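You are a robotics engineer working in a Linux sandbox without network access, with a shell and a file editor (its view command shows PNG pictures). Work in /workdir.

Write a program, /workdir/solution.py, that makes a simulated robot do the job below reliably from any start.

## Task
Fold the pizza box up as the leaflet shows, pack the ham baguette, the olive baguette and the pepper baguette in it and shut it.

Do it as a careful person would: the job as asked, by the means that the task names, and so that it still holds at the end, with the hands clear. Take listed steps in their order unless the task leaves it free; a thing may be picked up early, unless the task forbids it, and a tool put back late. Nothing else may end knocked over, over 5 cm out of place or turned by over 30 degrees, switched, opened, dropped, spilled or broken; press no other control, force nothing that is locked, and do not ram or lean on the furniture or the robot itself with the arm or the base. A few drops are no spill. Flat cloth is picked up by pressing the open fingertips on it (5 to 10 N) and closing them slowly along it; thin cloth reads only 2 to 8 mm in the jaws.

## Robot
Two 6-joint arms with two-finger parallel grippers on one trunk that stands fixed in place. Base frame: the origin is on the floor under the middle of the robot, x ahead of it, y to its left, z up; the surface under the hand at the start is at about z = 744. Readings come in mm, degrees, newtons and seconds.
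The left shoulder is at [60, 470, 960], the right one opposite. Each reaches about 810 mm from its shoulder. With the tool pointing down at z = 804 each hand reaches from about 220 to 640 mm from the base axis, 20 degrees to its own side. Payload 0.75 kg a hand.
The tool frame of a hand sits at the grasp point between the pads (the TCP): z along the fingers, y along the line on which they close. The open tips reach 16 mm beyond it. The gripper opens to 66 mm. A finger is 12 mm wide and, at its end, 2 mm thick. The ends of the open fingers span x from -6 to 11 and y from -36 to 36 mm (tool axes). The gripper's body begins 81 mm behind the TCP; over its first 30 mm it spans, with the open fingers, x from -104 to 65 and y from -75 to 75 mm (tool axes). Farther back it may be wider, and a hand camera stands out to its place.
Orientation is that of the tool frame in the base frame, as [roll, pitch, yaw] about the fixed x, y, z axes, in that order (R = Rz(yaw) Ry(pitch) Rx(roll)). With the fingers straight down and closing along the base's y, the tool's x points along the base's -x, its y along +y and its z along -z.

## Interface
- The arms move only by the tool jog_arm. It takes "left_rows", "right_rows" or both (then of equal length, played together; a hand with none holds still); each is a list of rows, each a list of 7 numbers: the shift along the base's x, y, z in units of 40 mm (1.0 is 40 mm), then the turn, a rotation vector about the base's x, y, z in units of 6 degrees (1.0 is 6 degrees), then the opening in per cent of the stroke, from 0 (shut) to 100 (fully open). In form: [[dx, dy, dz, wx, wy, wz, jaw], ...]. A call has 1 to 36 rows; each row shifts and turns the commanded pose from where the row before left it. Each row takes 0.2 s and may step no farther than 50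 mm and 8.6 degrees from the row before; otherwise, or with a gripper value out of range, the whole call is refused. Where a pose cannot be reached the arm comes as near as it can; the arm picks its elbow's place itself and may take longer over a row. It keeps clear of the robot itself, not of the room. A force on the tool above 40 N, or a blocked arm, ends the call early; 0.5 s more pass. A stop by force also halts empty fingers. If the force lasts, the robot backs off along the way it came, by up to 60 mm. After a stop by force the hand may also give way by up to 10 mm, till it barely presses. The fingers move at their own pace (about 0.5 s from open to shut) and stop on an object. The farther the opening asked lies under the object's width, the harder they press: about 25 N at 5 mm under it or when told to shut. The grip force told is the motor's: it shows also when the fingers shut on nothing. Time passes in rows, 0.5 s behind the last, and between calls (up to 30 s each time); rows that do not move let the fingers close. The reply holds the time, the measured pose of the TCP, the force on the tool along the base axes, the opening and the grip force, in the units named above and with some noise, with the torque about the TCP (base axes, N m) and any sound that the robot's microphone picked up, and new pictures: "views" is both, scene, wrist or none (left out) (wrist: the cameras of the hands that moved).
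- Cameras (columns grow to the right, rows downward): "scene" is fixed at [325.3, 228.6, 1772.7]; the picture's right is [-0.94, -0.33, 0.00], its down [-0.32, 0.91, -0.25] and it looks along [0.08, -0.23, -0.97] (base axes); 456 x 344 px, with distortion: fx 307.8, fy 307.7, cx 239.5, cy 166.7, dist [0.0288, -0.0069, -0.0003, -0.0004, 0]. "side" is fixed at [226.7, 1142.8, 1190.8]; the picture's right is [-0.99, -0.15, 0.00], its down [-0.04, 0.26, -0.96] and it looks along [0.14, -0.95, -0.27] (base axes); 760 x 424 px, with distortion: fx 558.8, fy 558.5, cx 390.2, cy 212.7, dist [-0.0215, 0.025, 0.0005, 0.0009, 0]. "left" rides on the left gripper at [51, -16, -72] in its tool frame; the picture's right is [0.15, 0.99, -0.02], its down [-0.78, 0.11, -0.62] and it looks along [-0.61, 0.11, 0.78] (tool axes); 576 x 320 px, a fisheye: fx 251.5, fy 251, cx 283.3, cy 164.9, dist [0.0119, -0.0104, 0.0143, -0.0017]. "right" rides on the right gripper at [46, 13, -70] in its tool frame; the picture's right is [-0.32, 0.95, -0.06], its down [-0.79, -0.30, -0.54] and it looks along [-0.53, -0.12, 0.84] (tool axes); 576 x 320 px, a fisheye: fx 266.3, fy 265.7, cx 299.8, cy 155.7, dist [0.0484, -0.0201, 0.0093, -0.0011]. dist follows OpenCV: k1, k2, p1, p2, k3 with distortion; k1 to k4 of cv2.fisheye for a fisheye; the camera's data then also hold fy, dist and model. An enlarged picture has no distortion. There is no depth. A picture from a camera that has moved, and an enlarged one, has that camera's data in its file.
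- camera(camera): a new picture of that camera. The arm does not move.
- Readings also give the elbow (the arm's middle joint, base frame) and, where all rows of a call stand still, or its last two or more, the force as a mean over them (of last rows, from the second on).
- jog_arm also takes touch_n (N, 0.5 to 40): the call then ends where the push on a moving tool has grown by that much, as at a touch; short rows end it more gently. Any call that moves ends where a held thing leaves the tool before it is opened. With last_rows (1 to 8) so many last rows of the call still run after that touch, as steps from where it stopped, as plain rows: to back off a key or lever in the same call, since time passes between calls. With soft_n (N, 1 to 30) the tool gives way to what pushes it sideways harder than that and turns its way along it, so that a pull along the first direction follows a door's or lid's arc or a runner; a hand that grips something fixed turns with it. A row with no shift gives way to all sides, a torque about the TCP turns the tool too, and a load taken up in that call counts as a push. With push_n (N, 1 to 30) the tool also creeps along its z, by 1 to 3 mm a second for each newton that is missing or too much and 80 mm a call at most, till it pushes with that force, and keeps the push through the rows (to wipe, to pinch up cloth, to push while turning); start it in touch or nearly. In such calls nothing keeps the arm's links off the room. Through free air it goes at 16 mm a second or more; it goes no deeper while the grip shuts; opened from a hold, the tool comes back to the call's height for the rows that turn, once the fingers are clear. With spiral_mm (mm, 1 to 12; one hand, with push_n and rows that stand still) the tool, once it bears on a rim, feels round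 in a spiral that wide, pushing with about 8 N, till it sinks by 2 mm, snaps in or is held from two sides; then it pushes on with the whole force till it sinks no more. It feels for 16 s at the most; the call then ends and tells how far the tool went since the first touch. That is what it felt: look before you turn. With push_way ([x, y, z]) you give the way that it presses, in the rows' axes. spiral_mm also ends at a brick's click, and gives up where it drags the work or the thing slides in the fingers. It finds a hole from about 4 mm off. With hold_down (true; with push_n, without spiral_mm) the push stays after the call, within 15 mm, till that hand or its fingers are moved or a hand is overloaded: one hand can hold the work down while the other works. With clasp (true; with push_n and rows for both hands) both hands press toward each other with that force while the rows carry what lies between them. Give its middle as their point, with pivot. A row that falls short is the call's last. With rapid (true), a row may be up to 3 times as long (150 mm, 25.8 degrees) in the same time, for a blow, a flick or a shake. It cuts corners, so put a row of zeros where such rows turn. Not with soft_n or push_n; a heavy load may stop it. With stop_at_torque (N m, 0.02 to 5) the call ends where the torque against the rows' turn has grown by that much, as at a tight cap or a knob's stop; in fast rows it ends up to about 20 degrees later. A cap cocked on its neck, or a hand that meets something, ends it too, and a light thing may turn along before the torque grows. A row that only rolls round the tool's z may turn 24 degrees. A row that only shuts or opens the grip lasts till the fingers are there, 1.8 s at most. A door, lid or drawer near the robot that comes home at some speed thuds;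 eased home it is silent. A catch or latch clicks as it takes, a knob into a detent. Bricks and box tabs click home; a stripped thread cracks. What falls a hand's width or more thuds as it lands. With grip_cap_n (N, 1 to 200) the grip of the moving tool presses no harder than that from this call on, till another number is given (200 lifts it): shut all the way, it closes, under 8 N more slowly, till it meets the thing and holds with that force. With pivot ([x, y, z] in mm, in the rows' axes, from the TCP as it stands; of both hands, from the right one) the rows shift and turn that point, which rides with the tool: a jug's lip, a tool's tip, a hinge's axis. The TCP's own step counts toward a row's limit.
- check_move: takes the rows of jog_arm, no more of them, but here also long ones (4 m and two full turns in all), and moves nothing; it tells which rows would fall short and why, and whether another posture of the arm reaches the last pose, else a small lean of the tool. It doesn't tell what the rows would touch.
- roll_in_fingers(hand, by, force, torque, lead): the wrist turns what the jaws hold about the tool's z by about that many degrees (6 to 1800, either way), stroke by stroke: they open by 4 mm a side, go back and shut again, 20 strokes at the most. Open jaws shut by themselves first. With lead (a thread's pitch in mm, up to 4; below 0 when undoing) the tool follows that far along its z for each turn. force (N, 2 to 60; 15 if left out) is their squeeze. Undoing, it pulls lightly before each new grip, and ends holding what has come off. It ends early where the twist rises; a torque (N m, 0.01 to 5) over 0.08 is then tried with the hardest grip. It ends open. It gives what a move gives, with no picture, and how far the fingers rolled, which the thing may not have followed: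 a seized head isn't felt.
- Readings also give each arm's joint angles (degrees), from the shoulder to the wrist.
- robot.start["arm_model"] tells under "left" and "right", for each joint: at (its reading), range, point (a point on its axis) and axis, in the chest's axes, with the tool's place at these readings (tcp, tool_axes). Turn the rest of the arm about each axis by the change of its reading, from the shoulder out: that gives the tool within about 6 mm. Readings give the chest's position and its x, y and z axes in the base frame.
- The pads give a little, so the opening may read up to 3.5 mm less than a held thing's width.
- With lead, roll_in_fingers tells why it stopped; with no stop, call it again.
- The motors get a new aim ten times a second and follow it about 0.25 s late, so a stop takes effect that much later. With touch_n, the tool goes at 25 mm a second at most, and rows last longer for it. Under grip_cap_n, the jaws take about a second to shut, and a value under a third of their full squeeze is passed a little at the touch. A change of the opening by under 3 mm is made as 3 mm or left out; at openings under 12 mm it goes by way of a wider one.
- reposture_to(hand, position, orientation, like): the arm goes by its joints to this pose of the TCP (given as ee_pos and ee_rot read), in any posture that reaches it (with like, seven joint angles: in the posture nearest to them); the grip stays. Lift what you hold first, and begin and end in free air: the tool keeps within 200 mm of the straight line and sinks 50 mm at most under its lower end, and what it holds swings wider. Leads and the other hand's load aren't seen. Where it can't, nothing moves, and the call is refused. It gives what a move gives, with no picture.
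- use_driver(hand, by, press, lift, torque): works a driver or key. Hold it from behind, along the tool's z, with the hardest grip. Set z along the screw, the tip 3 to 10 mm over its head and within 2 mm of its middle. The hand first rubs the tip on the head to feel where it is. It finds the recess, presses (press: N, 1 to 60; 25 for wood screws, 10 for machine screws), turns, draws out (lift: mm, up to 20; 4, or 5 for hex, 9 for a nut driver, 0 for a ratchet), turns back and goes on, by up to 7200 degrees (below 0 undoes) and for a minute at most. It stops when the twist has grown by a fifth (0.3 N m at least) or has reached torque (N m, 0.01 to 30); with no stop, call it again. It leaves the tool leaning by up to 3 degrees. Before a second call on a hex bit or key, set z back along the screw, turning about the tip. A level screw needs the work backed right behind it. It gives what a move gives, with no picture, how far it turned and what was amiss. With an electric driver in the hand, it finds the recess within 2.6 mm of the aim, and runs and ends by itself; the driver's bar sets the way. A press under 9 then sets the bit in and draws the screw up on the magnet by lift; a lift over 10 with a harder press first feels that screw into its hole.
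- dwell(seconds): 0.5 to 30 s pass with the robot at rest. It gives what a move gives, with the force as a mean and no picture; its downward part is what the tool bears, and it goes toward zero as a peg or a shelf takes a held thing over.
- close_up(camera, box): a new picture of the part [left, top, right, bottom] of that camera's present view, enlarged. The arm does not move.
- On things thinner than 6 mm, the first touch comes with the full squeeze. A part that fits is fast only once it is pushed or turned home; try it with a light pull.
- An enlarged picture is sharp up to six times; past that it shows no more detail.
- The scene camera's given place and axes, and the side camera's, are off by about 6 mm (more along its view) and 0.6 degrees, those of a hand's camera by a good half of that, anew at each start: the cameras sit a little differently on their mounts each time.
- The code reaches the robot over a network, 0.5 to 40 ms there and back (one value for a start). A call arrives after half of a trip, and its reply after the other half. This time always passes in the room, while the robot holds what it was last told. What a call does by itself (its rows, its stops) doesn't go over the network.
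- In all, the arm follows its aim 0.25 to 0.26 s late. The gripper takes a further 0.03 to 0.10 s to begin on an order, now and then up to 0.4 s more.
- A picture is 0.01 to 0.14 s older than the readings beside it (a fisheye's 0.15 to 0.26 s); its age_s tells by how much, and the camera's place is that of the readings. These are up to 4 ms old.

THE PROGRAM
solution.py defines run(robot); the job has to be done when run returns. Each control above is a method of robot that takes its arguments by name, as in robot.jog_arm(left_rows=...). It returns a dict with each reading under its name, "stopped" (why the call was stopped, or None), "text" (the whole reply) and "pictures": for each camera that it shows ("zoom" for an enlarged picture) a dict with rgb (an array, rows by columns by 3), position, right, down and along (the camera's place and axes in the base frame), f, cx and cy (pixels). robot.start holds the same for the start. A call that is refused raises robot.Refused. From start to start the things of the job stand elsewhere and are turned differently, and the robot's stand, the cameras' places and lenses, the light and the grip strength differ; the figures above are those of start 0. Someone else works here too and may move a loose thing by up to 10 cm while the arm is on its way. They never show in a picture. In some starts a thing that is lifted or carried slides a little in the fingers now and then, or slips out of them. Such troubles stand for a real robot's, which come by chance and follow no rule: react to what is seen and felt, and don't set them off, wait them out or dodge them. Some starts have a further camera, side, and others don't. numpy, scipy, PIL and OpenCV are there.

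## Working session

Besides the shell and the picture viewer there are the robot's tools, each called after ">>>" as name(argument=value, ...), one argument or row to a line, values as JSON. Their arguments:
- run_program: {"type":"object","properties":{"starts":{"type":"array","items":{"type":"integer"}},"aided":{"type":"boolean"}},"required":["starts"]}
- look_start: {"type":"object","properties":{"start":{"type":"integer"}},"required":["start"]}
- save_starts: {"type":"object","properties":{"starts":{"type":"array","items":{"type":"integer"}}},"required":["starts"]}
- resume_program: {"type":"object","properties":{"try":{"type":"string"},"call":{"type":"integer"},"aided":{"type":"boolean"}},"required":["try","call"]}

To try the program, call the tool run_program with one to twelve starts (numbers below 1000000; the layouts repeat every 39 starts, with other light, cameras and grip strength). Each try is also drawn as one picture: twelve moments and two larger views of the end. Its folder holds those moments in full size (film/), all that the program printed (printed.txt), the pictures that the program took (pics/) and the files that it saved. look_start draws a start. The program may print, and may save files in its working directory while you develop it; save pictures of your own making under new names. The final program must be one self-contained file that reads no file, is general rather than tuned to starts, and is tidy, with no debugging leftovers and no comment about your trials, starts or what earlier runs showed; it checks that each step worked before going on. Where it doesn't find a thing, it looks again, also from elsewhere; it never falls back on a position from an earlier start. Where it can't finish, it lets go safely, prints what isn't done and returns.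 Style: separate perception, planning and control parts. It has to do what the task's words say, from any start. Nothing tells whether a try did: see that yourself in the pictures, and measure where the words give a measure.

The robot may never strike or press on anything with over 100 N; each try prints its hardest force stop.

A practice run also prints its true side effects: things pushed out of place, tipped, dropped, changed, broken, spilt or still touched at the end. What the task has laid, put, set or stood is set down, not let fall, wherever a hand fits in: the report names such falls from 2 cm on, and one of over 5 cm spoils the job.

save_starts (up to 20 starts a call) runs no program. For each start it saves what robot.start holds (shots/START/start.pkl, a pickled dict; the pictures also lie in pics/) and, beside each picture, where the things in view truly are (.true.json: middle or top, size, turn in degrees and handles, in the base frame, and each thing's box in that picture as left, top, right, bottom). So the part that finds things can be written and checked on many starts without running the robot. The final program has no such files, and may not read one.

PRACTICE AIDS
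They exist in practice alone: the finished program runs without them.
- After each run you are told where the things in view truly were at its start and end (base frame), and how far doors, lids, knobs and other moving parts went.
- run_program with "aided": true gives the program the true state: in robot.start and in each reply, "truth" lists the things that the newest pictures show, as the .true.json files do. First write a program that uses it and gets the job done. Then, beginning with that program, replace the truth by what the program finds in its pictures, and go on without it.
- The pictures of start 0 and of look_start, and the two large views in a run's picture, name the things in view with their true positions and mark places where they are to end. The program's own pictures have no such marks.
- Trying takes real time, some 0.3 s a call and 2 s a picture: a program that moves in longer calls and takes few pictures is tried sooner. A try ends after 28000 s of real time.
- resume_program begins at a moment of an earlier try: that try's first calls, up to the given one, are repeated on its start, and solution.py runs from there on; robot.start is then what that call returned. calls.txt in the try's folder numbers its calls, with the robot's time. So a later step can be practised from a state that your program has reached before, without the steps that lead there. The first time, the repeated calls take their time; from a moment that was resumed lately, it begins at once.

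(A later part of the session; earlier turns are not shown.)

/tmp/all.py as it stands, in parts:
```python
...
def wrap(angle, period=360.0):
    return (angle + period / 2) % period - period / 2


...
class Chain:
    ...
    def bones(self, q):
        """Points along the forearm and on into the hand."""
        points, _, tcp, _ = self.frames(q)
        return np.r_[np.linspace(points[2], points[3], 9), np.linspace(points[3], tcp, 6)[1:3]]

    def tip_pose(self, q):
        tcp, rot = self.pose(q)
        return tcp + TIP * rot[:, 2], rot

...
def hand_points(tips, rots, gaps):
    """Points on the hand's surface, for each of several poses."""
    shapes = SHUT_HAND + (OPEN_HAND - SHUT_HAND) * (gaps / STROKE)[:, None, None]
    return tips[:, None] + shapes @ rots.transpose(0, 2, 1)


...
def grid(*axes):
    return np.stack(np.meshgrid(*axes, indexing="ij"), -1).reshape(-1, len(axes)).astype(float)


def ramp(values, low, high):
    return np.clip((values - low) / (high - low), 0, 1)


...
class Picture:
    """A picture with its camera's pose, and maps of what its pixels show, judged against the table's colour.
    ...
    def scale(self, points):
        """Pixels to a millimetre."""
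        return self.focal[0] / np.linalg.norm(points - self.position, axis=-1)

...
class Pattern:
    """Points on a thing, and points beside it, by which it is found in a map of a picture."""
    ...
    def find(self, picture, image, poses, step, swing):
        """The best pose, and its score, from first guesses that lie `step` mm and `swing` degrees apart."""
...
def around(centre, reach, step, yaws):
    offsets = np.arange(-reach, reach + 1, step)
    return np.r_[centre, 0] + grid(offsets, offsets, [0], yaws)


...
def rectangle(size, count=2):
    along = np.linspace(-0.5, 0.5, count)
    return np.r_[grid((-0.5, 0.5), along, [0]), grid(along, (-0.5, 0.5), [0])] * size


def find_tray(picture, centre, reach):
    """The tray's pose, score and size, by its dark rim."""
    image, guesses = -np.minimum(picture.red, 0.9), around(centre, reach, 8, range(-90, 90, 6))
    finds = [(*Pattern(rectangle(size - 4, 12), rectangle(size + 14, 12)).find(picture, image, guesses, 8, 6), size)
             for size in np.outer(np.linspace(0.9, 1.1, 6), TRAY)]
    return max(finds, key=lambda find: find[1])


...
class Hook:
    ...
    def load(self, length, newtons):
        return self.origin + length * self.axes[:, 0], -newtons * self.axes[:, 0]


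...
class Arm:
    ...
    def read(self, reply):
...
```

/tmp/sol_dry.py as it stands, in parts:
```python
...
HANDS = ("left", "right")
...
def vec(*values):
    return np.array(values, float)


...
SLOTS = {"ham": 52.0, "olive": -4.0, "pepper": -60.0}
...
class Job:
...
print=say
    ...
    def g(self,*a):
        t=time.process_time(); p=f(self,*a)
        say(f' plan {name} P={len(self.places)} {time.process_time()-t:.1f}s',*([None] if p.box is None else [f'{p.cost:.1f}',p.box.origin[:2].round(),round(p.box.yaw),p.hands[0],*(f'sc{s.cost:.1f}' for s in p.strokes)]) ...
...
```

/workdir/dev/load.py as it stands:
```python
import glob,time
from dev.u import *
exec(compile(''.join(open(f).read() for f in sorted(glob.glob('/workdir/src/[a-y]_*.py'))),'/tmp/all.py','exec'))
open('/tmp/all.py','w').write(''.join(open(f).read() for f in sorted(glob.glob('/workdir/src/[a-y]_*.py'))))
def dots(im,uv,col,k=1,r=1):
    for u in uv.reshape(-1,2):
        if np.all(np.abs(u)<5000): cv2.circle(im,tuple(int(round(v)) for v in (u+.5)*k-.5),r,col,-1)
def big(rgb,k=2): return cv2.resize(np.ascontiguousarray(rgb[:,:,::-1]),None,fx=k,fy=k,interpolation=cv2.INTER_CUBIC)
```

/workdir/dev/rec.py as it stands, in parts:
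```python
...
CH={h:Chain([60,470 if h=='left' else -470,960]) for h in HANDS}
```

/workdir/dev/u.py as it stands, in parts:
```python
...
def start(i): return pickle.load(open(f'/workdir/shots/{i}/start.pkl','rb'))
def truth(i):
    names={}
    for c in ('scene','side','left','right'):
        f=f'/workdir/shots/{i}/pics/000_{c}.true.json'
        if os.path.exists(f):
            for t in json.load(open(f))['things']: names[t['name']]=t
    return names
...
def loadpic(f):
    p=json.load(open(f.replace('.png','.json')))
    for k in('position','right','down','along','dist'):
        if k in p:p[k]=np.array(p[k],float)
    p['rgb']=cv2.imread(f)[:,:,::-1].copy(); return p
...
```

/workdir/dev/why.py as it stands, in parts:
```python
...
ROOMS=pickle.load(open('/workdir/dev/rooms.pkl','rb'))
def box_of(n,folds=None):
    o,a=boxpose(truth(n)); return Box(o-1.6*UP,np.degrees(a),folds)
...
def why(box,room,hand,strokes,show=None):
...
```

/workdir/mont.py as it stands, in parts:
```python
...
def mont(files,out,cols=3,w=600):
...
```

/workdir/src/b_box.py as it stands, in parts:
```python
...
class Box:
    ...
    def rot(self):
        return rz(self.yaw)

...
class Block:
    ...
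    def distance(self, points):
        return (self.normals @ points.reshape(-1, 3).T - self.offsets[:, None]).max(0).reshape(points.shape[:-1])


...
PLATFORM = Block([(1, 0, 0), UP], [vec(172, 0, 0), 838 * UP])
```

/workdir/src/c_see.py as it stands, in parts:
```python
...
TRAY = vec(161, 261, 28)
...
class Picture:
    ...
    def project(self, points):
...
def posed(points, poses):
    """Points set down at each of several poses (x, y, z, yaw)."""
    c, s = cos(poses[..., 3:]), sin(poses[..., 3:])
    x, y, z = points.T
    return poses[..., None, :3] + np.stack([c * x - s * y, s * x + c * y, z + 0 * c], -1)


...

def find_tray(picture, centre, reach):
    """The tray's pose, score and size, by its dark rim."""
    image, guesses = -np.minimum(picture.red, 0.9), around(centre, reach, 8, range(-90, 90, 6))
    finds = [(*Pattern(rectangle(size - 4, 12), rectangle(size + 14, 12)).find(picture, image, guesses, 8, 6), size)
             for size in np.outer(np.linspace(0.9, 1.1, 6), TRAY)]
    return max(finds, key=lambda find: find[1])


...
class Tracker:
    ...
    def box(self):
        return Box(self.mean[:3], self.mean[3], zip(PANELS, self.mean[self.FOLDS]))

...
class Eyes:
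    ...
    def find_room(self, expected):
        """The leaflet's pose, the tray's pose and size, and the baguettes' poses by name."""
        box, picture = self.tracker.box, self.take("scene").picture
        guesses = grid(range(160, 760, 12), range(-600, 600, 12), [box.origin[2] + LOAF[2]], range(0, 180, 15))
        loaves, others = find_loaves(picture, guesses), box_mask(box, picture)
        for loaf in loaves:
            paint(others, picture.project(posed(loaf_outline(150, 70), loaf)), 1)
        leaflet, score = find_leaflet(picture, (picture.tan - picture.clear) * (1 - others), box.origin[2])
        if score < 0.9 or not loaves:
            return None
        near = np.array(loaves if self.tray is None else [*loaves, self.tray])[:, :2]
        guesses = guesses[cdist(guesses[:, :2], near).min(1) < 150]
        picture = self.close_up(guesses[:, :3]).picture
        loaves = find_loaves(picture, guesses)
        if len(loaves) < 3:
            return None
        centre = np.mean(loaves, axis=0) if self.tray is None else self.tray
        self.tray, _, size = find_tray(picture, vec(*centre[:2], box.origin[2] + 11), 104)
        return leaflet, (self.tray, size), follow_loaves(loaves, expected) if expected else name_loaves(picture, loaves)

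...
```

View /tmp/m.png

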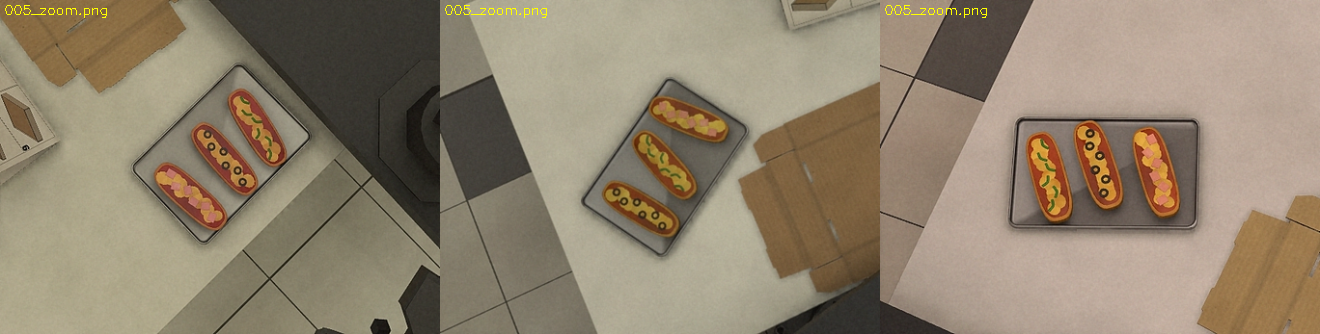

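```bash
cd /workdir && cat > /tmp/e.py <<'E'
from dev.ed import *
cut('c_see','def find_tray','# =====','''def find_tray(picture, centre):
    """The pose and size of the tray that lies about `centre`, by its thin dark rim."""
    def best(guesses, sizes, step):
        finds = [(*Pattern(rectangle(size - 4, 12), rectangle(size + 24, 12)).find(picture, image, guesses, step, step), size)
                 for size in sizes]
        return max(finds, key=lambda find: find[1])[::2]

    ridges = cv2.morphologyEx(np.log(picture.red), cv2.MORPH_BLACKHAT, np.ones([2 * int(6 * picture.scale(centre)) + 3] * 2))
    image, parts = ramp(ridges, 0.06, 0.5) * (1 - picture.food), np.linspace(0.9, 1.1, 6)
    pose, _ = best(around(centre, 104, 8, range(-90, 90, 6)), np.outer(parts, TRAY), 8)
    return best(around(pose[:3], 8, 4, pose[3] + vec(-3, 0, 3)), grid(parts, parts, [1]) * TRAY, 4)


''')
sub('c_see','self.tray, _, size = find_tray(picture, vec(*centre[:2], box.origin[2] + 11), 104)','self.tray, size = find_tray(picture, vec(*centre[:2], box.origin[2] + 11))')
E
./py /tmp/e.py; cat > /tmp/a.py <<'E'
exec(open('/workdir/dev/why.py').read())
def test(data,t,z):
    tr=t['baking tray']; c=np.mean([t[k+' baguette']['centre'] for k in SLOTS],0)
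    p,s=find_tray(Picture(data,Picture(data0).white),vec(*c[:2],z+11))
    return '%.0f,%.0f,%.0f/%.0f,%.0f'%(*(p[:2]-tr['centre'][:2]),wrap(p[3]-tr['yaw'],180),*(s[:2]-tr['size'][:2]))
t0=time.time()
for n in (0,12,4,37,34,8):
    data0=loadpic(f'/workdir/runs/052_start{n}/pics/000_scene.png')
    print(n,test(loadpic(f'/workdir/runs/052_start{n}/pics/005_zoom.png'),{**ROOMS[n],**truth(n)},box_of(n).origin[2]),end=' | ')
print(time.time()-t0)
for n in range(39):
    data0=start(n)['pictures']['scene']; print(n,test(data0,{**ROOMS[n],**truth(n)},box_of(n).origin[2]),end=' | ')
E
./py /tmp/a.py
```

```text
0 1,11,0/-2,1 | 12 8,-3,0/-2,-9 | 4 -8,-5,0/6,0 | 37 1,-9,-0/-8,0 | 34 -33,-8,0/-8,26 | 8 18,-14,0/-1,-6 | 8.50977373123169
0 -0,11,-0/-2,1 | 1 -20,72,-2/-10,-19 | 2 1,-4,-1/-7,-10 | 3 4,-102,10/-19,38 | 4 -7,-5,0/6,0 | 5 13,11,-1/-7,-9 | 6 9,20,-0/-3,-8 | 7 1,-5,-1/-6,-4 | 8 10,-99,-86/-1,-6 | 9 23,9,0/-7,-7 | 10 -36,74,60/-8,36 | 11 7,2,0/-5,-10 | 12 9,2,0/-9,-9 | 13 11,8,-0/-2,-4 | 14 -10,3,0/-4,-33 | 15 -11,24,2/-25,-5 | 16 -10,5,0/-4,-5 | 17 -3,0,0/-7,-8 | 18 -10,-6,1/-4,-7 | 19 2,2,-0/0,-10 | 20 -1,18,0/-3,-10 | 21 4,12,-0/-6,-5 | 22 -1,-2,-1/-6,-2 | 23 -3,2,0/-2,-9 | 24 -1,-11,1/-2,-19 | 25 -1,-8,1/-4,-11 | 26 3,-2,1/-13,-6 | 27 1,2,1/-4,-6 | 28 -5,6,0/-7,-8 | 29 -82,-77,83/7,1 | 30 -111,-24,67/-4,25 | 31 8,16,1/-0,-40 | 32 12,5,-0/0,0 | 33 -8,-16,4/4,4 | 34 -35,-8,0/-8,26 | 35 2,-2,0/-6,-4 | 36 6,2,-4/0,-21 | 37 1,-9,-0/-8,0 | 38 -5,9,-0/-10,-3 | 
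```

```bash
cd /workdir && sed -i 's/Pattern(rectangle(size - 4, 12), rectangle(size + 24, 12))/Pattern(rectangle(size - 8, 20), rectangle(size + 20, 20))/' src/c_see.py && cat > /tmp/b.py <<'E'
exec(open('/workdir/dev/why.py').read())
ims=[]
for n in (34,1,10,14,15,31):
    data0=start(n)['pictures']['scene']; data=loadpic(f'/workdir/runs/052_start{n}/pics/005_zoom.png') if n==34 else data0
    t={**ROOMS[n],**truth(n)}; c=np.mean([t[k+' baguette']['centre'] for k in SLOTS],0); c[2]=box_of(n).origin[2]+11; P=Picture(data,Picture(data0).white)
    p,s=find_tray(P,c)
    r=cv2.morphologyEx(np.log(P.red), cv2.MORPH_BLACKHAT, np.ones([2 * int(6 * P.scale(c)) + 3] * 2)); g=ramp(r,.06,.5)*(1-P.food)
    im=big(np.uint8(np.clip(data['rgb']*.6+g[...,None]*(0,0,255),0,255)),3); dots(im,P.project(posed(rectangle(s,8),p)),(0,0,255),3,3)
    u=(P.project(c)*3).astype(int); w=int(220*P.scale(c)*3); im=np.pad(im,((w,w),(w,w),(0,0)))[u[1]:u[1]+2*w,u[0]:u[0]+2*w]; ims.append(im)
mont(ims,'/tmp/m.png',6,240)
E
./py /tmp/b.py
```

```text
(no output)
```

View /tmp/m.png

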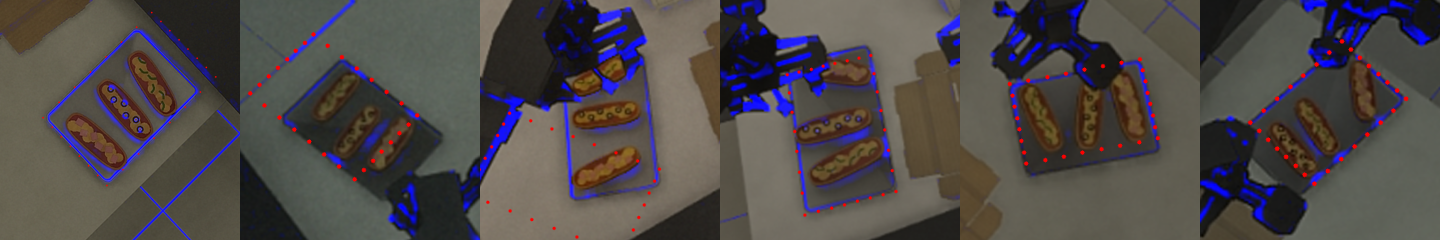

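```bash
cd /workdir && cat > /tmp/e.py <<'E'
from dev.ed import *
cut('c_see','def find_tray','# =====','''def find_tray(picture, centre):
    """The pose and size of the tray that lies about `centre`, by its rim, which is darker than the table."""
    def best(guesses, sizes, swing):
        finds = [(*Pattern(rectangle(size - 8, 16), rectangle(size + 14, 16)).find(picture, image, guesses, 8, swing), size)
                 for size in sizes]
        return max(finds, key=lambda find: find[1])[::2]

    brightest = cv2.dilate(np.minimum(picture.red, 1.1), np.ones([2 * int(9 * picture.scale(centre)) + 3] * 2))
    image, parts = ramp(picture.red / brightest, 0.9, 0.6) * (brightest > 0.5), np.linspace(0.9, 1.1, 6)
    pose, _ = best(around(centre, 104, 8, range(-90, 90, 6)), np.outer(parts, TRAY), 6)
    return best(around(pose[:3], 24, 8, pose[3] + vec(-3, 0, 3)), grid(parts, parts, [1]) * TRAY, 3)


''')
E
./py /tmp/e.py; ./py /tmp/a.py
```

```text
0 -0,11,0/4,1 | 12 6,-4,0/4,2 | 4 -10,-6,-0/19,10 | 37 -0,-10,-0/-2,0 | 34 -18,-7,1/-2,5 | 8 17,-15,0/5,5 | 10.697375774383545
0 2,11,0/4,1 | 1 -5,-6,-0/-4,-9 | 2 1,-5,0/-1,0 | 3 2,18,-1/1,7 | 4 -8,-5,-1/13,10 | 5 11,8,-1/-1,1 | 6 9,19,-0/3,3 | 7 -0,-6,-1/0,-4 | 8 22,-22,1/5,-16 | 9 23,8,0/-0,4 | 10 -6,-7,0/-2,-6 | 11 8,1,0/2,1 | 12 7,0,0/-2,2 | 13 3,-6,-1/-28,7 | 14 -96,11,3/3,-33 | 15 -4,16,1/1,5 | 16 -10,5,-0/3,5 | 17 -4,0,1/-0,2 | 18 -11,-5,0/2,-7 | 19 2,2,0/6,-10 | 20 -0,17,0/4,0 | 21 2,10,-1/0,6 | 22 -1,-2,-1/0,-2 | 23 5,-2,1/4,-19 | 24 1,3,-1/-2,12 | 25 2,-7,1/-4,-0 | 26 -0,-3,-0/0,4 | 27 0,0,1/3,5 | 28 -7,3,-0/-0,2 | 29 10,4,-1/1,-31 | 30 3,-3,1/-4,4 | 31 4,-3,-1/-0,2 | 32 11,5,-0/6,0 | 33 -4,-17,-1/-3,4 | 34 -37,-9,-0/-2,37 | 35 2,-3,1/1,-4 | 36 -37,-56,-90/-6,-21 | 37 0,-10,-0/-2,0 | 38 -7,6,-1/3,-3 | 
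```

```bash
cd /workdir && sed -i 's/rectangle(size - 8, 16)/rectangle(size - 6, 16)/' src/c_see.py && ./mk dev/e20.py && ./dryall 4 8 34 12
```

```text
4: near:None near:27.6 near:None near:25.3 near:25.1 near:22.9 ear:5.5 ear:2.7 ear:2.7 ear:4.6 ear:4.9 ear:4.6 wing:3.4 |  680 s; cpu 38
8: near:6.2 near:6.0 ear:5.6 ear:4.3 ear:4.7 front:3.1 ear:5.7 ear:4.6 ear:5.7 back:1.2 wing:2.9 wing:4.0 for_packing:3.1 in_turn:4.6 |  733 s; cpu 32
34: near:11.5 near:9.5 near:7.2 near:6.9 ear:1.6 front:1.8 ear:6.5 ear:5.1 ear:6.5 ear:5.5 wing:2.8 wing:3.0 in_turn:3.8 |  688 s; cpu 44
12: near:1.6 far:2.1 far:4.0 ear:1.8 ear:4.2 |  664 s; cpu 27
```

>>> run_program(
  starts=[12,4,37,34,8,25],
  aided=true,
)

```text
start 12: the program ran to its end; ended at 959 s after 511 calls; force stops 0; side effects: none; picture: runs/053_start12/film.png
truly, at the start (base frame, mm): pizza box middle [404.0, -52.0, 733.0], turned -177.0 degrees; ham baguette middle [377.0, 336.0, 745.0], turned 61.0 degrees; pizza box inside top [404.0, -53.0, 734.0], turned -177.0 degrees; olive baguette middle [536.0, 302.0, 745.0], turned -81.0 degrees; pepper baguette middle [449.0, 300.0, 745.0], turned -126.0 degrees; pizza box right side middle [289.0, -58.0, 733.0], turned to 0.0 degrees (shut 90.0, open 0.0); pizza box right front ear middle [281.0, 64.0, 733.0], turned to -0.0 degrees (shut 90.0, open 0.0); pizza box right back ear middle [296.0, -178.0, 733.0], turned to 0.0 degrees (shut 90.0, open 0.0); baking tray middle [466.0, 314.0, 737.0], turned 85.0 degrees; pizza box front wall middle [397.0, 69.0, 733.0], turned to -0.0 degrees (shut 90.0, open 0.0); pizza box back wall middle [411.0, -172.0, 733.0], turned to -0.0 degrees (shut 90.0, open 0.0); pizza box wall top middle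 [395.0, 96.0, 733.0], turned to -0.0 degrees (shut 90.0, open 0.0); pizza box inner wall middle [394.0, 123.0, 733.0], turned to 0.0 degrees (shut 90.0, open 0.0); pizza box left side middle [519.0, -45.0, 733.0], turned to 0.0 degrees (shut 90.0, open 0.0); pizza box right lid wing middle [313.0, -297.0, 733.0], turned to 0.0 degrees (shut 90.0, open 0.0); pizza box left front ear middle [512.0, 78.0, 733.0], turned to -0.0 degrees (shut 90.0, open 0.0)
truly, at the end (base frame, mm): pizza box middle [349.0, -16.0, 733.0], turned -165.0 degrees; ham baguette middle [332.0, 37.0, 743.0], turned 13.0 degrees; pizza box inside top [350.0, -17.0, 734.0], turned -165.0 degrees; olive baguette middle [350.0, -20.0, 743.0], turned -165.0 degrees; pepper baguette middle [364.0, -78.0, 743.0], turned -164.0 degrees; baking tray middle [466.0, 314.0, 737.0], turned 85.0 degrees; pizza box back wall middle [375.0, -110.0, 757.0], turned to 87.4 degrees (shut 90.0, open 0.0); pizza box right back ear middle [311.0, -123.0, 757.0], turned to 89.6 degrees (shut 90.0, open 0.0); pizza box left front ear middle [385.0, 91.0, 757.0], turned to 89.6 degrees (shut 90.0, open 0.0); pizza box wall top middle [325.0, 75.0, 781.0], turned to 80.3 degrees (shut 90.0, open 0.0); pizza box left back ear middle [436.0, -89.0, 757.0], turned to 89.6 degrees (shut 90.0, open 0.0); pizza box front wall middle [324.0, 78.0, 757.0], turned to 89.5 degrees (shut 90.0, open 0.0); pizza box inner wall middle [326.0, 71.0, 758.0], turned to 98.8 degrees (shut 90.0, open 0.0); pizza box lid flap middle [327.0, 67.0, 761.0], turned to 87.1 degrees (shut 90.0, open 0.0)
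truly, parts that move: pizza box right side turns from 90 (shut) to 0 (open) degrees: 0 at the start, 0 to 146.9 on the way, 88.7 at the end; pizza box right front ear turns from 90 (shut) to 0 (open) degrees: -0 at the start, -28.8 to 134.1 on the way, 89.6 at the end; pizza box right back ear turns from 90 (shut) to 0 (open) degrees: 0 at the start, -28.7 to 146.6 on the way, 89.6 at the end; pizza box front wall turns from 90 (shut) to 0 (open) degrees: -0 at the start, -0 to 91.4 on the way, 89.5 at the end; pizza box back wall turns from 90 (shut) to 0 (open) degrees: -0 at the start, -0.6 to 90.5 on the way, 87.4 at the end; pizza box wall top turns from 90 (shut) to 0 (open) degrees: -0 at the start, -0 to 98.2 on the way, 80.3 at the end; pizza box inner wall turns from 90 (shut) to 0 (open) degrees: 0 at the start, 0 to 109.2 on the way, 98.8 at the end; pizza box left side turns from 90 (shut) to 0 (open) degrees: 0 at the start, 0 to 159.4 on the way, 88.7 at the end

start 4: the program ran to its end; ended at 1273 s after 682 calls; force stops 0; side effects: none; picture: runs/053_start4/film.png
truly, at the start (base frame, mm): pizza box middle [298.0, -197.0, 744.0], turned 168.0 degrees; ham baguette middle [547.0, -14.0, 756.0], turned 32.0 degrees; pizza box inside top [297.0, -199.0, 745.0], turned 168.0 degrees; olive baguette middle [473.0, 127.0, 756.0], turned -156.0 degrees; pepper baguette middle [509.0, 58.0, 756.0], turned -173.0 degrees; pizza box left back ear middle [386.0, -339.0, 744.0], turned to 0.0 degrees (shut 90.0, open 0.0); leaflet middle [602.0, -463.0, 875.0], turned -108.0 degrees; pizza box left side middle [411.0, -221.0, 744.0], turned to 0.0 degrees (shut 90.0, open 0.0); pizza box inner wall middle [334.0, -26.0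, 744.0], turned to 0.0 degrees (shut 90.0, open 0.0); pizza box wall top middle [328.0, -52.0, 744.0], turned to -0.0 degrees (shut 90.0, open 0.0); pizza box left lid wing middle [352.0, -454.0, 744.0], turned to 0.0 degrees (shut 90.0, open 0.0); pizza box right front ear middle [210.0, -54.0, 744.0], turned to -0.0 degrees (shut 90.0, open 0.0); pizza box front wall middle [323.0, -79.0, 744.0], turned to -0.0 degrees (shut 90.0, open 0.0); pizza box back wall middle [273.0, -315.0, 744.0], turned to -0.0 degrees (shut 90.0, open 0.0); pizza box lid middle [249.0, -429.0, 744.0], turned to 0.0 degrees (shut 90.0, open 0.0); pizza box left front ear middle [436.0, -101.0, 744.0], turned to -0.0 degrees (shut 90.0, open 0.0)
truly, at the end (base frame, mm): pizza box middle [313.0, -53.0, 744.0], turned 169.0 degrees; ham baguette middle [330.0, 2.0, 755.0], turned -12.0 degrees; pizza box inside top [313.0, -55.0, 745.0], turned 169.0 degrees; olive baguette middle [314.0, -43.0, 755.0], turned 168.0 degrees; pepper baguette middle [303.0, -119.0, 755.0], turned 167.0 degrees; leaflet middle [622.0, -462.0, 875.0], turned -104.0 degrees; pizza box left back ear middle [359.0, -158.0, 768.0], turned to 89.6 degrees (shut 90.0, open 0.0); pizza box back wall middle [295.0, -148.0, 768.0], turned to 90.0 degrees (shut 90.0, open 0.0); pizza box left lid wing middle [397.0, -72.0, 772.0], turned to 93.3 degrees (shut 90.0, open 0.0); pizza box left side middle [403.0, -71.0, 768.0], turned to 89.2 degrees (shut 90.0, open 0.0); pizza box lid middle [312.0, -58.0, 791.0], turned to 90.7 degrees (shut 90.0, open 0.0); pizza box wall top middle [331.0, 38.0, 792.0], turned to 79.7 degrees (shut 90.0, open 0.0)
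truly, parts that move: pizza box left back ear turns from 90 (shut) to 0 (open) degrees: 0 at the start, -27.9 to 151.9 on the way, 89.6 at the end; pizza box left side turns from 90 (shut) to 0 (open) degrees: 0 at the start, 0 to 146.6 on the way, 89.2 at the end; pizza box inner wall turns from 90 (shut) to 0 (open) degrees: 0 at the start, 0 to 109.1 on the way, 99.3 at the end; pizza box wall top turns from 90 (shut) to 0 (open) degrees: -0 at the start, -0 to 98.4 on the way, 79.7 at the end; pizza box left lid wing turns from 90 (shut) to 0 (open) degrees: 0 at the start, -0.1 to 159.5 on the way, 93.3 at the end; pizza box right front ear turns from 90 (shut) to 0 (open) degrees: -0 at the start, -10 to 126.3 on the way, 89.6 at the end; pizza box front wall turns from 90 (shut) to 0 (open) degrees: -0 at the start, -0 to 90.7 on the way, 89.5 at the end; pizza box back wall turns from 90 (shut) to 0 (open) degrees: -0 at the start, -1.1 to 90.5 on the way, 90 at the end

start 37: the program ran to its end; ended at 1165 s after 601 calls; force stops 1, the hardest at 40 N; side effects: none; picture: runs/053_start37/film.png
truly, at the start (base frame, mm): pizza box middle [338.0, -238.0, 747.0], turned 172.0 degrees; ham baguette middle [436.0, 68.0, 759.0], turned -115.0 degrees; pizza box inside top [338.0, -239.0, 749.0], turned 172.0 degrees; olive baguette middle [362.0, 94.0, 759.0], turned 71.0 degrees; pepper baguette middle [513.0, 49.0, 759.0], turned 75.0 degrees; baking tray middle [430.0, 76.0, 751.0], turned -114.0 degrees; pizza box inner wall middle [364.0, -64.0, 747.0], turned to 0.0 degrees (shut 90.0, open 0.0); pizza box left back ear middle [435.0, -373.0, 747.0], turned to 0.0 degrees (shut 90.0, open 0.0); pizza box wall top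 middle [360.0, -91.0, 747.0], turned to -0.0 degrees (shut 90.0, open 0.0); pizza box left side middle [453.0, -255.0, 747.0], turned to 0.0 degrees (shut 90.0, open 0.0); leaflet middle [641.0, -391.0, 879.0], turned -106.0 degrees; pizza box back wall middle [320.0, -357.0, 747.0], turned to -0.0 degrees (shut 90.0, open 0.0); pizza box front wall middle [356.0, -118.0, 747.0], turned to -0.0 degrees (shut 90.0, open 0.0); pizza box right front ear middle [242.0, -100.0, 747.0], turned to -0.0 degrees (shut 90.0, open 0.0); pizza box left lid wing middle [408.0, -490.0, 747.0], turned to 0.0 degrees (shut 90.0, open 0.0); pizza box left front ear middle [470.0, -133.0, 747.0], turned to -0.0 degrees (shut 90.0, open 0.0)
truly, at the end (base frame, mm): pizza box middle [339.0, -114.0, 747.0], turned -174.0 degrees; ham baguette middle [337.0, -58.0, 758.0], turned 7.0 degrees; pizza box inside top [339.0, -116.0, 749.0], turned -174.0 degrees; olive baguette middle [336.0, -116.0, 758.0], turned -175.0 degrees; pepper baguette middle [348.0, -175.0, 758.0], turned -174.0 degrees; leaflet middle [641.0, -391.0, 879.0], turned -106.0 degrees; pizza box back wall middle [349.0, -211.0, 772.0], turned to 87.4 degrees (shut 90.0, open 0.0); pizza box left back ear middle [413.0, -201.0, 772.0], turned to 89.7 degrees (shut 90.0, open 0.0); pizza box right back ear middle [284.0, -214.0, 772.0], turned to 89.7 degrees (shut 90.0, open 0.0); pizza box lid middle [340.0, -121.0, 794.0], turned to 93.4 degrees (shut 90.0, open 0.0); pizza box left lid wing middle [427.0, -110.0, 775.0], turned to 87.9 degrees (shut 90.0, open 0.0); pizza box left side middle [430.0, -105.0, 772.0], turned to 89.3 degrees (shut 90.0, open 0.0); pizza box right lid wing middle [252.0, -127.0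, 775.0], turned to 87.7 degrees (shut 90.0, open 0.0); pizza box right side middle [248.0, -123.0, 772.0], turned to 89.3 degrees (shut 90.0, open 0.0); baking tray middle [435.0, 88.0, 751.0], turned -110.0 degrees
truly, parts that move: pizza box inner wall turns from 90 (shut) to 0 (open) degrees: 0 at the start, 0 to 109.2 on the way, 99.3 at the end; pizza box left back ear turns from 90 (shut) to 0 (open) degrees: 0 at the start, -71.3 to 146.3 on the way, 89.7 at the end; pizza box wall top turns from 90 (shut) to 0 (open) degrees: -0 at the start, -0 to 98.5 on the way, 79.7 at the end; pizza box left side turns from 90 (shut) to 0 (open) degrees: 0 at the start, 0 to 158.6 on the way, 89.3 at the end; pizza box back wall turns from 90 (shut) to 0 (open) degrees: -0 at the start, -0.4 to 90.5 on the way, 87.4 at the end; pizza box front wall turns from 90 (shut) to 0 (open) degrees: -0 at the start, -0 to 90.7 on the way, 89.5 at the end; pizza box right front ear turns from 90 (shut) to 0 (open) degrees: -0 at the start, -29.1 to 133.3 on the way, 89.6 at the end; pizza box left lid wing turns from 90 (shut) to 0 (open) degrees: 0 at the start, 0 to 150.2 on the way, 87.9 at the end

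start 34: the program ran to its end; ended at 544 s after 295 calls; force stops 0; side effects: none; picture: runs/053_start34/film.png
truly, at the start (base frame, mm): pizza box middle [299.0, -111.0, 751.0], turned 175.0 degrees; ham baguette middle [402.0, 290.0, 763.0], turned 97.0 degrees; pizza box inside top [299.0, -113.0, 752.0], turned 175.0 degrees; olive baguette middle [325.0, 283.0, 763.0], turned -91.0 degrees; pepper baguette middle [256.0, 281.0, 763.0], turned -100.0 degrees; pizza box left side middle [414.0, -121.0, 751.0], turned to 0.0 degrees (shut 90.0, open 0.0); pizza box front wall middle [310.0, 9.0, 751.0], turned to -0.0 degrees (shut 90.0, open 0.0); pizza box left front ear middle [425.0, 1.0, 751.0], turned to -0.0 degrees (shut 90.0, open 0.0); pizza box wall top middle [312.0, 37.0, 751.0], turned to -0.0 degrees (shut 90.0, open 0.0); leaflet middle [571.0, -124.0, 882.0], turned -95.0 degrees; pizza box inner wall middle [315.0, 63.0, 751.0], turned to 0.0 degrees (shut 90.0, open 0.0); baking tray middle [321.0, 273.0, 754.0], turned -88.0 degrees; pizza box back wall middle [288.0, -231.0, 751.0], turned to -0.0 degrees (shut 90.0, open 0.0); pizza box right side middle [184.0, -101.0, 751.0], turned to 0.0 degrees (shut 90.0, open 0.0); pizza box left back ear middle [403.0, -241.0, 751.0], turned to 0.0 degrees (shut 90.0, open 0.0); pizza box right front ear middle [195.0, 21.0, 751.0], turned to -0.0 degrees (shut 90.0, open 0.0)
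truly, at the end (base frame, mm): pizza box middle [339.0, -145.0, 751.0], turned 166.0 degrees; ham baguette middle [402.0, 290.0, 763.0], turned 97.0 degrees; pizza box inside top [338.0, -147.0, 752.0], turned 166.0 degrees; olive baguette middle [325.0, 283.0, 763.0], turned -91.0 degrees; pepper baguette middle [256.0, 281.0, 763.0], turned -100.0 degrees; pizza box left back ear middle [405.0, -285.0, 774.0], turned to -13.7 degrees (shut 90.0, open 0.0); pizza box left lid wing middle [382.0, -403.0, 751.0], turned to 0.0 degrees (shut 90.0, open 0.0); pizza box lid middle [280.0, -374.0, 751.0], turned to 0.0 degrees (shut 90.0, open 0.0); pizza box back wall middle [309.0, -262.0, 751.0], turned to -0.0 degrees (shut 90.0, open 0.0); baking tray middle [321.0, 273.0, 754.0], turned -88.0 degrees; pizza box lid flap middle [253.0, -481.0, 751.0], turned to 0.0 degrees (shut 90.0, open 0.0); pizza box left side middle [429.0, -168.0, 775.0], turned to 86.8 degrees (shut 90.0, open 0.0); pizza box right lid wing middle [177.0, -351.0, 751.0], turned to 0.1 degrees (shut 90.0, open 0.0); leaflet middle [571.0, -124.0, 882.0], turned -95.0 degrees; pizza box right back ear middle [197.0, -233.0, 751.0], turned to 0.0 degrees (shut 90.0, open 0.0); pizza box left front ear middle [464.0, -51.0, 774.0], turned to -10.1 degrees (shut 90.0, open 0.0)
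truly, parts that move: pizza box left side turns from 90 (shut) to 0 (open) degrees: 0 at the start, 0 to 147.5 on the way, 86.8 at the end; pizza box front wall turns from 90 (shut) to 0 (open) degrees: -0 at the start, -0 to 0.3 on the way, 0.1 at the end; pizza box left front ear turns from 90 (shut) to 0 (open) degrees: -0 at the start, -31.2 to -0 on the way, -10.1 at the end; pizza box wall top turns from 90 (shut) to 0 (open) degrees: -0 at the start, -0 to -0 on the way, -0 at the end; pizza box inner wall turns from 90 (shut) to 0 (open) degrees: 0 at the start, 0 to 0 on the way, -0 at the end; pizza box back wall turns from 90 (shut) to 0 (open) degrees: -0 at the start, -0.5 to -0 on the way, -0 at the end; pizza box right side turns from 90 (shut) to 0 (open) degrees: 0 at the start, 0 to 0 on the way, 0 at the end; pizza box left back ear turns from 90 (shut) to 0 (open) degrees: 0 at the start, -31.1 to 0 on the way, -13.7 at the end

start 8: the program ran to its end; ended at 1142 s after 691 calls; force stops 0; side effects: none; picture: runs/053_start8/film.png
truly, at the start (base frame, mm): pizza box middle [413.0, -226.0, 732.0], turned 179.0 degrees; ham baguette middle [494.0, 108.0, 744.0], turned -140.0 degrees; pizza box inside top [413.0, -227.0, 734.0], turned 179.0 degrees; olive baguette middle [472.0, 183.0, 744.0], turned -137.0 degrees; pepper baguette middle [430.0, 235.0, 744.0], turned 41.0 degrees; pizza box right front ear middle [299.0, -102.0, 732.0], turned to -0.0 degrees (shut 90.0, open 0.0); pizza box front wall middle [414.0, -105.0, 732.0], turned to -0.0 degrees (shut 90.0, open 0.0); pizza box wall top middle [415.0, -77.0, 732.0], turned to -0.0 degrees (shut 90.0, open 0.0); pizza box inner wall middle [415.0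, -51.0, 732.0], turned to 0.0 degrees (shut 90.0, open 0.0); pizza box right side middle [297.0, -224.0, 732.0], turned to 0.0 degrees (shut 90.0, open 0.0); baking tray middle [468.0, 172.0, 736.0], turned -157.0 degrees; pizza box left front ear middle [530.0, -104.0, 732.0], turned to -0.0 degrees (shut 90.0, open 0.0); pizza box left side middle [529.0, -227.0, 732.0], turned to 0.0 degrees (shut 90.0, open 0.0); pizza box right back ear middle [296.0, -345.0, 732.0], turned to 0.0 degrees (shut 90.0, open 0.0); pizza box back wall middle [412.0, -346.0, 732.0], turned to -0.0 degrees (shut 90.0, open 0.0); pizza box left back ear middle [527.0, -347.0, 732.0], turned to 0.0 degrees (shut 90.0, open 0.0)
truly, at the end (base frame, mm): pizza box middle [340.0, -81.0, 732.0], turned -176.0 degrees; ham baguette middle [339.0, -28.0, 743.0], turned -175.0 degrees; pizza box inside top [340.0, -83.0, 734.0], turned -176.0 degrees; olive baguette middle [343.0, -82.0, 743.0], turned -175.0 degrees; pepper baguette middle [349.0, -150.0, 743.0], turned 3.0 degrees; pizza box left back ear middle [411.0, -170.0, 757.0], turned to 89.4 degrees (shut 90.0, open 0.0); pizza box back wall middle [347.0, -179.0, 756.0], turned to 87.6 degrees (shut 90.0, open 0.0); baking tray middle [467.0, 172.0, 736.0], turned -157.0 degrees; pizza box right back ear middle [282.0, -179.0, 757.0], turned to 89.8 degrees (shut 90.0, open 0.0); leaflet middle [721.0, -332.0, 863.0], turned -104.0 degrees; pizza box lid middle [340.0, -88.0, 778.0], turned to 93.6 degrees (shut 90.0, open 0.0); pizza box left lid wing middle [427.0, -80.0, 759.0], turned to 89.9 degrees (shut 90.0, open 0.0); pizza box left side middle [432.0, -75.0, 756.0], turned to 89.4 degrees (shut 90.0, open 0.0); pizza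 box right lid wing middle [253.0, -92.0, 759.0], turned to 87.8 degrees (shut 90.0, open 0.0)
truly, parts that move: pizza box right front ear turns from 90 (shut) to 0 (open) degrees: -0 at the start, -33.6 to 133.1 on the way, 89.6 at the end; pizza box front wall turns from 90 (shut) to 0 (open) degrees: -0 at the start, -0 to 90.7 on the way, 89.5 at the end; pizza box wall top turns from 90 (shut) to 0 (open) degrees: -0 at the start, -0 to 98.2 on the way, 80.1 at the end; pizza box inner wall turns from 90 (shut) to 0 (open) degrees: 0 at the start, 0 to 109.4 on the way, 99 at the end; pizza box right side turns from 90 (shut) to 0 (open) degrees: 0 at the start, 0 to 148 on the way, 89.4 at the end; pizza box left front ear turns from 90 (shut) to 0 (open) degrees: -0 at the start, -70.3 to 129.3 on the way, 89.6 at the end; pizza box left side turns from 90 (shut) to 0 (open) degrees: 0 at the start, 0 to 158.5 on the way, 89.4 at the end; pizza box right back ear turns from 90 (shut) to 0 (open) degrees: 0 at the start, -33.6 to 136.4 on the way, 89.8 at the end

start 25: the program ran to its end; ended at 1123 s after 639 calls; force stops 0; side effects: none; picture: runs/053_start25/film.png
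truly, at the start (base frame, mm): pizza box middle [281.0, -31.0, 748.0], turned 175.0 degrees; ham baguette middle [366.0, 316.0, 761.0], turned 83.0 degrees; pizza box inside top [281.0, -32.0, 750.0], turned 175.0 degrees; olive baguette middle [501.0, 373.0, 761.0], turned 68.0 degrees; pepper baguette middle [429.0, 343.0, 761.0], turned 96.0 degrees; pizza box front wall middle [293.0, 90.0, 748.0], turned to -0.0 degrees (shut 90.0, open 0.0); pizza box wall top middle [295.0, 117.0, 748.0], turned to -0.0 degrees (shut 90.0, open 0.0); pizza box left side middle [397.0, -42.0, 748.0], turned to 0.0 degrees (shut 90.0, open 0.0); pizza box right side middle [166.0, -20.0, 748.0], turned to 0.0 degrees (shut 90.0, open 0.0); baking tray middle [429.0, 343.0, 752.0], turned -80.0 degrees; pizza box inner wall middle [298.0, 144.0, 748.0], turned to 0.0 degrees (shut 90.0, open 0.0); pizza box left front ear middle [408.0, 80.0, 748.0], turned to -0.0 degrees (shut 90.0, open 0.0); pizza box right front ear middle [178.0, 102.0, 748.0], turned to -0.0 degrees (shut 90.0, open 0.0); pizza box back wall middle [270.0, -151.0, 748.0], turned to -0.0 degrees (shut 90.0, open 0.0); pizza box left back ear middle [385.0, -161.0, 748.0], turned to 0.0 degrees (shut 90.0, open 0.0); pizza box right back ear middle [155.0, -139.0, 748.0], turned to 0.0 degrees (shut 90.0, open 0.0)
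truly, at the end (base frame, mm): pizza box middle [324.0, -3.0, 748.0], turned -170.0 degrees; ham baguette middle [314.0, 53.0, 760.0], turned 9.0 degrees; pizza box inside top [324.0, -4.0, 750.0], turned -170.0 degrees; olive baguette middle [320.0, -3.0, 760.0], turned 9.0 degrees; pepper baguette middle [328.0, -63.0, 760.0], turned 10.0 degrees; baking tray middle [429.0, 343.0, 752.0], turned -80.0 degrees; pizza box left front ear middle [369.0, 100.0, 772.0], turned to 89.6 degrees (shut 90.0, open 0.0); pizza box wall top middle [308.0, 90.0, 797.0], turned to 79.5 degrees (shut 90.0, open 0.0); leaflet middle [600.0, -116.0, 879.0], turned -81.0 degrees; pizza box back wall middle [340.0, -99.0, 772.0], turned to 87.5 degrees (shut 90.0, open 0.0); pizza box left back ear middle [403.0, -84.0, 772.0], turned to 89.6 degrees (shut 90.0, open 0.0); pizza box front wall middle [307.0, 93.0, 772.0], turned to 89.5 degrees (shut 90.0, open 0.0); pizza box inner wall middle [308.0, 86.0, 774.0], turned to 99.5 degrees (shut 90.0, open 0.0); pizza box lid flap middle [309.0, 81.0, 773.0], turned to 86.2 degrees (shut 90.0, open 0.0); pizza box right front ear middle [246.0, 79.0, 772.0], turned to 89.6 degrees (shut 90.0, open 0.0)
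truly, parts that move: pizza box front wall turns from 90 (shut) to 0 (open) degrees: -0 at the start, -0 to 90.7 on the way, 89.5 at the end; pizza box wall top turns from 90 (shut) to 0 (open) degrees: -0 at the start, -0 to 98.5 on the way, 79.5 at the end; pizza box left side turns from 90 (shut) to 0 (open) degrees: 0 at the start, 0 to 159.2 on the way, 89.2 at the end; pizza box right side turns from 90 (shut) to 0 (open) degrees: 0 at the start, 0 to 148.9 on the way, 89.2 at the end; pizza box inner wall turns from 90 (shut) to 0 (open) degrees: 0 at the start, 0 to 109.3 on the way, 99.5 at the end; pizza box left front ear turns from 90 (shut) to 0 (open) degrees: -0 at the start, -73.2 to 141.2 on the way, 89.6 at the end; pizza box right front ear turns from 90 (shut) to 0 (open) degrees: -0 at the start, -37 to 136.4 on the way, 89.6 at the end; pizza box back wall turns from 90 (shut) to 0 (open) degrees: -0 at the start, -0.3 to 90.5 on the way, 87.5 at the end
```

```bash
cd /workdir; ./sum '053*'; ./part 053_start34 50 130 150 | grep -v "fold \|room"
```

```text
053_start12
  [0 finding things] 6:l12/15;
  [328 creasing wings] near wing 78/89(6);
  [419 turning flap] near wing 78/90(6);
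  [479 shutting box] flap 59/87(10); DONE
053_start25
  [490 shutting box] flap 73/87(13); far wing 79/93(9); flap 73/86(13); far wing 79/93(9); noroom; !the box, the leaflet and the three baguettes; noroom; !the box, the leaflet and the three baguettes; noroom; !the box, the leaflet and the three baguettes; noroom; !the box, the leaflet and the three baguettes; noroom; !the box, the leaflet and the three baguettes; noroom; !the box, the leaflet and the three baguettes; noroom; !the box, the leaflet and the three baguettes; NOT DONE (it does not come right).
053_start34
  [0 finding things] 6:l0/0;
  [52 raising sides] !a pose is out of reach; NOT DONE (it does not come right).
053_start37
  [53 raising sides] !a pose is out of reach;
  [309 turning back ears] #350l the forc; !stopped in row 26 (left hand): the force on ;
  [443 creasing wings] near wing 85/140(17); far wing 90/150(28);
  [483 turning flap] near wing 77/87(6);
  [517 packing olive] !stopped in row 6 (right hand): the held thin; !it is not where it was;
  [569 shutting box] flap 68/86(14); DONE
053_start4
  [650 shutting box] flap 68/90(8); far wing 82/93(20); near wing 80/90(5); DONE
053_start8
  [351 creasing wings] near wing 81/128(14); far wing 82/134(24); near wing 91/146(6);
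  [523 packing pepper] !stopped in row 8 (left hand): the held thing;
  [549 shutting box] flap 67/86(12); noroom; !the box, the leaflet and the three baguettes; noroom; !the box, the leaflet and the three baguettes; noroom; !the box, the leaflet and the three baguettes; noroom; !the box, the leaflet and the three baguettes; noroom; !the box, the leaflet and the three baguettes; noroom; !the box, the leaflet and the three baguettes; noroom; !the box, the leaflet and the three baguettes; noroom; !the box, the leaflet and the three baguettes; NOT DONE (it does not come right).
50 s168/182 d -3 1 0 0 
== 52 raising the sides
 plan near P=1 0.0s None
 plan far P=1 0.6s 1.5 [ 296. -110.] -5 right sc0.5 [113. -1.] hold [-50. 33.] [-0.2 -0.6]
57 s86/94 l59/59 r63/64 d -2 1 0 0 
64 crease t99 box=299,-114,-5 Ls=139 Lfe=-8 Lbe=-8 | 5 2 4 w26 g0 p14
76 s70/80 l34/41 r16/17 d -2 1 0 0 far front ear:-20/-14 far back ear:-20/-14
76 s92/104 l50/66 r47/53 d -2 1 0 0 far back ear:-19/-14
 plan near P=1 0.0s None
78 s165/193 d -2 1 0 0 far back ear:-17/-14
 plan near P=58 0.2s None
 plan near P=1768 11.4s 12.5 [357. -65.] -12 left sc0.5 [-113. 39.] hold [0. 0.] [-0.2 0.6]
84 s116/134 r85/86 d -2 1 0 0 
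89 s182/196 r123/124 d -2 0 -1 0 
 plan near P=1 1.4s 9.9 [355. -67.] -12 left sc0.5 [-113. 39.] hold [0. 0.] [-0.2 0.4]
91 s234/255 d -2 0 -1 -1 
 plan near P=9 1.6s 10.9 [355. -67.] -12 left sc0.5 [-113. 39.] hold [0. 0.] [-0.2 0.4]
 plan near P=286 3.2s 10 [359. -67.] -12 left sc0.5 [-113. 39.] hold [0. 0.] [-0.2 0.4]
98 s188/208 l82/91 r36/36 d -2 0 -1 0 
 # 101 ["left hand out of reach, approached as far as the arm can: row 7 (row 7: the arm would meet the robot's body; short by 5 mm and 0 degrees)"]
Trouble in raising the sides: a pose is out of reach
104 s177/197 d -2 1 -1 -1 
110 s177/197 l0/0 r0/0 d -2 0 -1 -1 
114 s178/198 l60/65 d -2 0 -1 0 
114 s217/236 l113/117 d -2 0 -1 0 near:5/0
 plan near P=1 0.7s 12 [349. -80.] -12 left sc0.5 [-113. 76.] hold [ 0. 33.] [-0.2 0.6]
116 s232/251 d -1 0 -1 -1 near:5/0
 plan near P=13 1.2s 12.6 [ 349. -104.] -12 left sc0.5 [-113. 76.] hold [ 0. 33.] [-0.2 0.6]
 plan near P=573 3.9s 10.3 [357. -96.] -12 left sc0.5 [-113. 39.] hold [0. 0.] [-0.2 0.4]
123 s192/214 l78/91 r68/78 d -2 0 -1 0 
 # 126 ["left hand out of reach, approached as far as the arm can: row 7 (row 7: the arm would meet the robot's body; short by 5 mm and 0 degrees)"]
Trouble in raising the sides: a pose is out of reach
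129 s174/193 d -3 1 -1 0 
```

```bash
cd /workdir && for s in 12 4 37 25 8; do echo $s; sed -n '/shutting the box/,$p' runs/053_start$s/out.txt | grep -A12 -m1 "fold back" | grep "fold back\|see" | head -3 | cut -c1-150; done; grep -h "out of reach, " runs/053_start{34,37}/out.txt | cut -c1-8,65-200; cat > /tmp/a.py <<'E'
exec(open('/workdir/dev/rec.py').read())
np.set_printoptions(precision=0,suppress=True)
for run in ('053_start34','053_start37','053_start4','052_start34','052_start4','052_start37'):
    L=pickle.load(open('/workdir/runs/'+run+'/log.pkl','rb')); out=[]
    for i,e in enumerate(L):
        if e['name']!='jog_arm': continue
        for h in HANDS:
            q=e['st'][h]['q_read']; tip,rot=CH[h].tip_pose(q); P=hand_points(tip[None],rot[None],np.array([e[h+'_grip_width']]))[0]; d=PLATFORM.distance(P); b=PLATFORM.distance(CH[h].bones(q))
            k=d.argmin(); out.append((round(d.min()),i+1,h[0],str(((P[k]-tip)@rot).round()),str(P[k].round()),round(b.min()),h+' hand out' in e['text']))
    print(run[-7:]); [print('  ',*o) for o in sorted(out)[:2]+[o for o in out if o[-1]][:3]]
E
./py /tmp/a.py | tr -s ' '
```

```text
12
  fold back: 89 (43) true 87 lid 93/92
511 see True s139/145 l28/28 r46/47 d 0 1 -2 0 flap:59/87 near wing:83/90
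4
  fold back: 90 (6) true 90 lid 88/91
682 see True s110/111 l13/13 r27/27 d 4 -1 -3 -0 lid:88/91 flap:68/90 far wing:83/93 near wing:81/90
37
  fold back: 88 (73) true 87 lid 94/93
601 see True s114/119 l4/4 r40/41 d 4 4 -1 0 flap:68/86 near wing:82/88
25
  fold back: 88 (22) true 87 lid 87/93
522 see True s115/121 l33/33 r31/31 d 1 5 -2 1 lid:88/93 flap:73/87 far wing:81/93
527 see True s102/103 l112/120 r45/46 d 1 5 -2 0 flap:73/87 far wing:81/93
8
  fold back: 89 (26) true 88 lid 88/94
594 see True s137/148 l27/27 r50/50 d 3 6 -1 1 lid:88/94 flap:67/86 near wing:81/88
596 see True s136/146 d 3 6 -1 1 lid:88/94 flap:67/86 near wing:81/88
  # 101 an: row 7 (row 7: the arm would meet the robot's body; short by 5.0 mm and 0.0 degrees)"]
  # 126 an: row 7 (row 7: the arm would meet the robot's body; short by 5.0 mm and 0.0 degrees)"]
  # 164 an: row 8 (row 8: the arm would meet the robot's body; short by 5.0 mm and 0.0 degrees)"]
  # 189 an: row 7 (row 7: the arm would meet the robot's body; short by 5.0 mm and 0.0 degrees)"]
  # 227 an: row 7 (row 7: the arm would meet the robot's body; short by 3.0 mm and 0.0 degrees)"]
  # 252 an: row 7 (row 7: the arm would meet the robot's body; short by 4.0 mm and 0.0 degrees)"]
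  # 281 an: row 7 (row 7: the arm would meet the robot's body; short by 6.0 mm and 0.0 degrees)"]
  # 138 can: row 6 (row 6: the arm would meet the robot's body; short by 3.0 mm and 0.0 degrees)"]
start34
 3 101 l [-30. -75. -97.] [170. -30. 841.] 69 True
 3 189 l [-30. -75. -97.] [168. -27. 841.] 67 True
 3 101 l [-30. -75. -97.] [170. -30. 841.] 69 True
 5 126 l [-30. -75. -97.] [172. -7. 843.] 70 True
 4 164 l [-30. -75. -97.] [176. -15. 841.] 75 True
start37
 5 138 r [-30. 75. -97.] [ 177. -204. 835.] 70 True
 8 115 r [-30. 75. -97.] [ 180. -235. 836.] 80 False
 5 138 r [-30. 75. -97.] [ 177. -204. 835.] 70 True
_start4
 8 113 r [ 30. 75. -97.] [ 180. -287. 835.] 78 False
 11 136 r [ 30. 75. -97.] [ 183. -294. 835.] 81 False
start34
 7 101 l [-30. -75. -97.] [179. 8. 841.] 77 False
 11 103 l [-30. -75. -97.] [183. 44. 846.] 82 False
 23 280 l [ 66. -28. -78.] [ 195. -100. 831.] 73 True
 72 294 l [-6. 34. 0.] [ 160. -112. 910.] 211 True
_start4
 7 136 r [-30. 75. -97.] [ 179. -159. 835.] 79 False
 7 138 r [ -30. 75. -121.] [ 179. -117. 841.] 75 False
start37
 8 115 r [-30. 75. -97.] [ 180. -235. 836.] 81 False
 14 138 r [ 30. -75. -97.] [ 186. -207. 836.] 86 False
```

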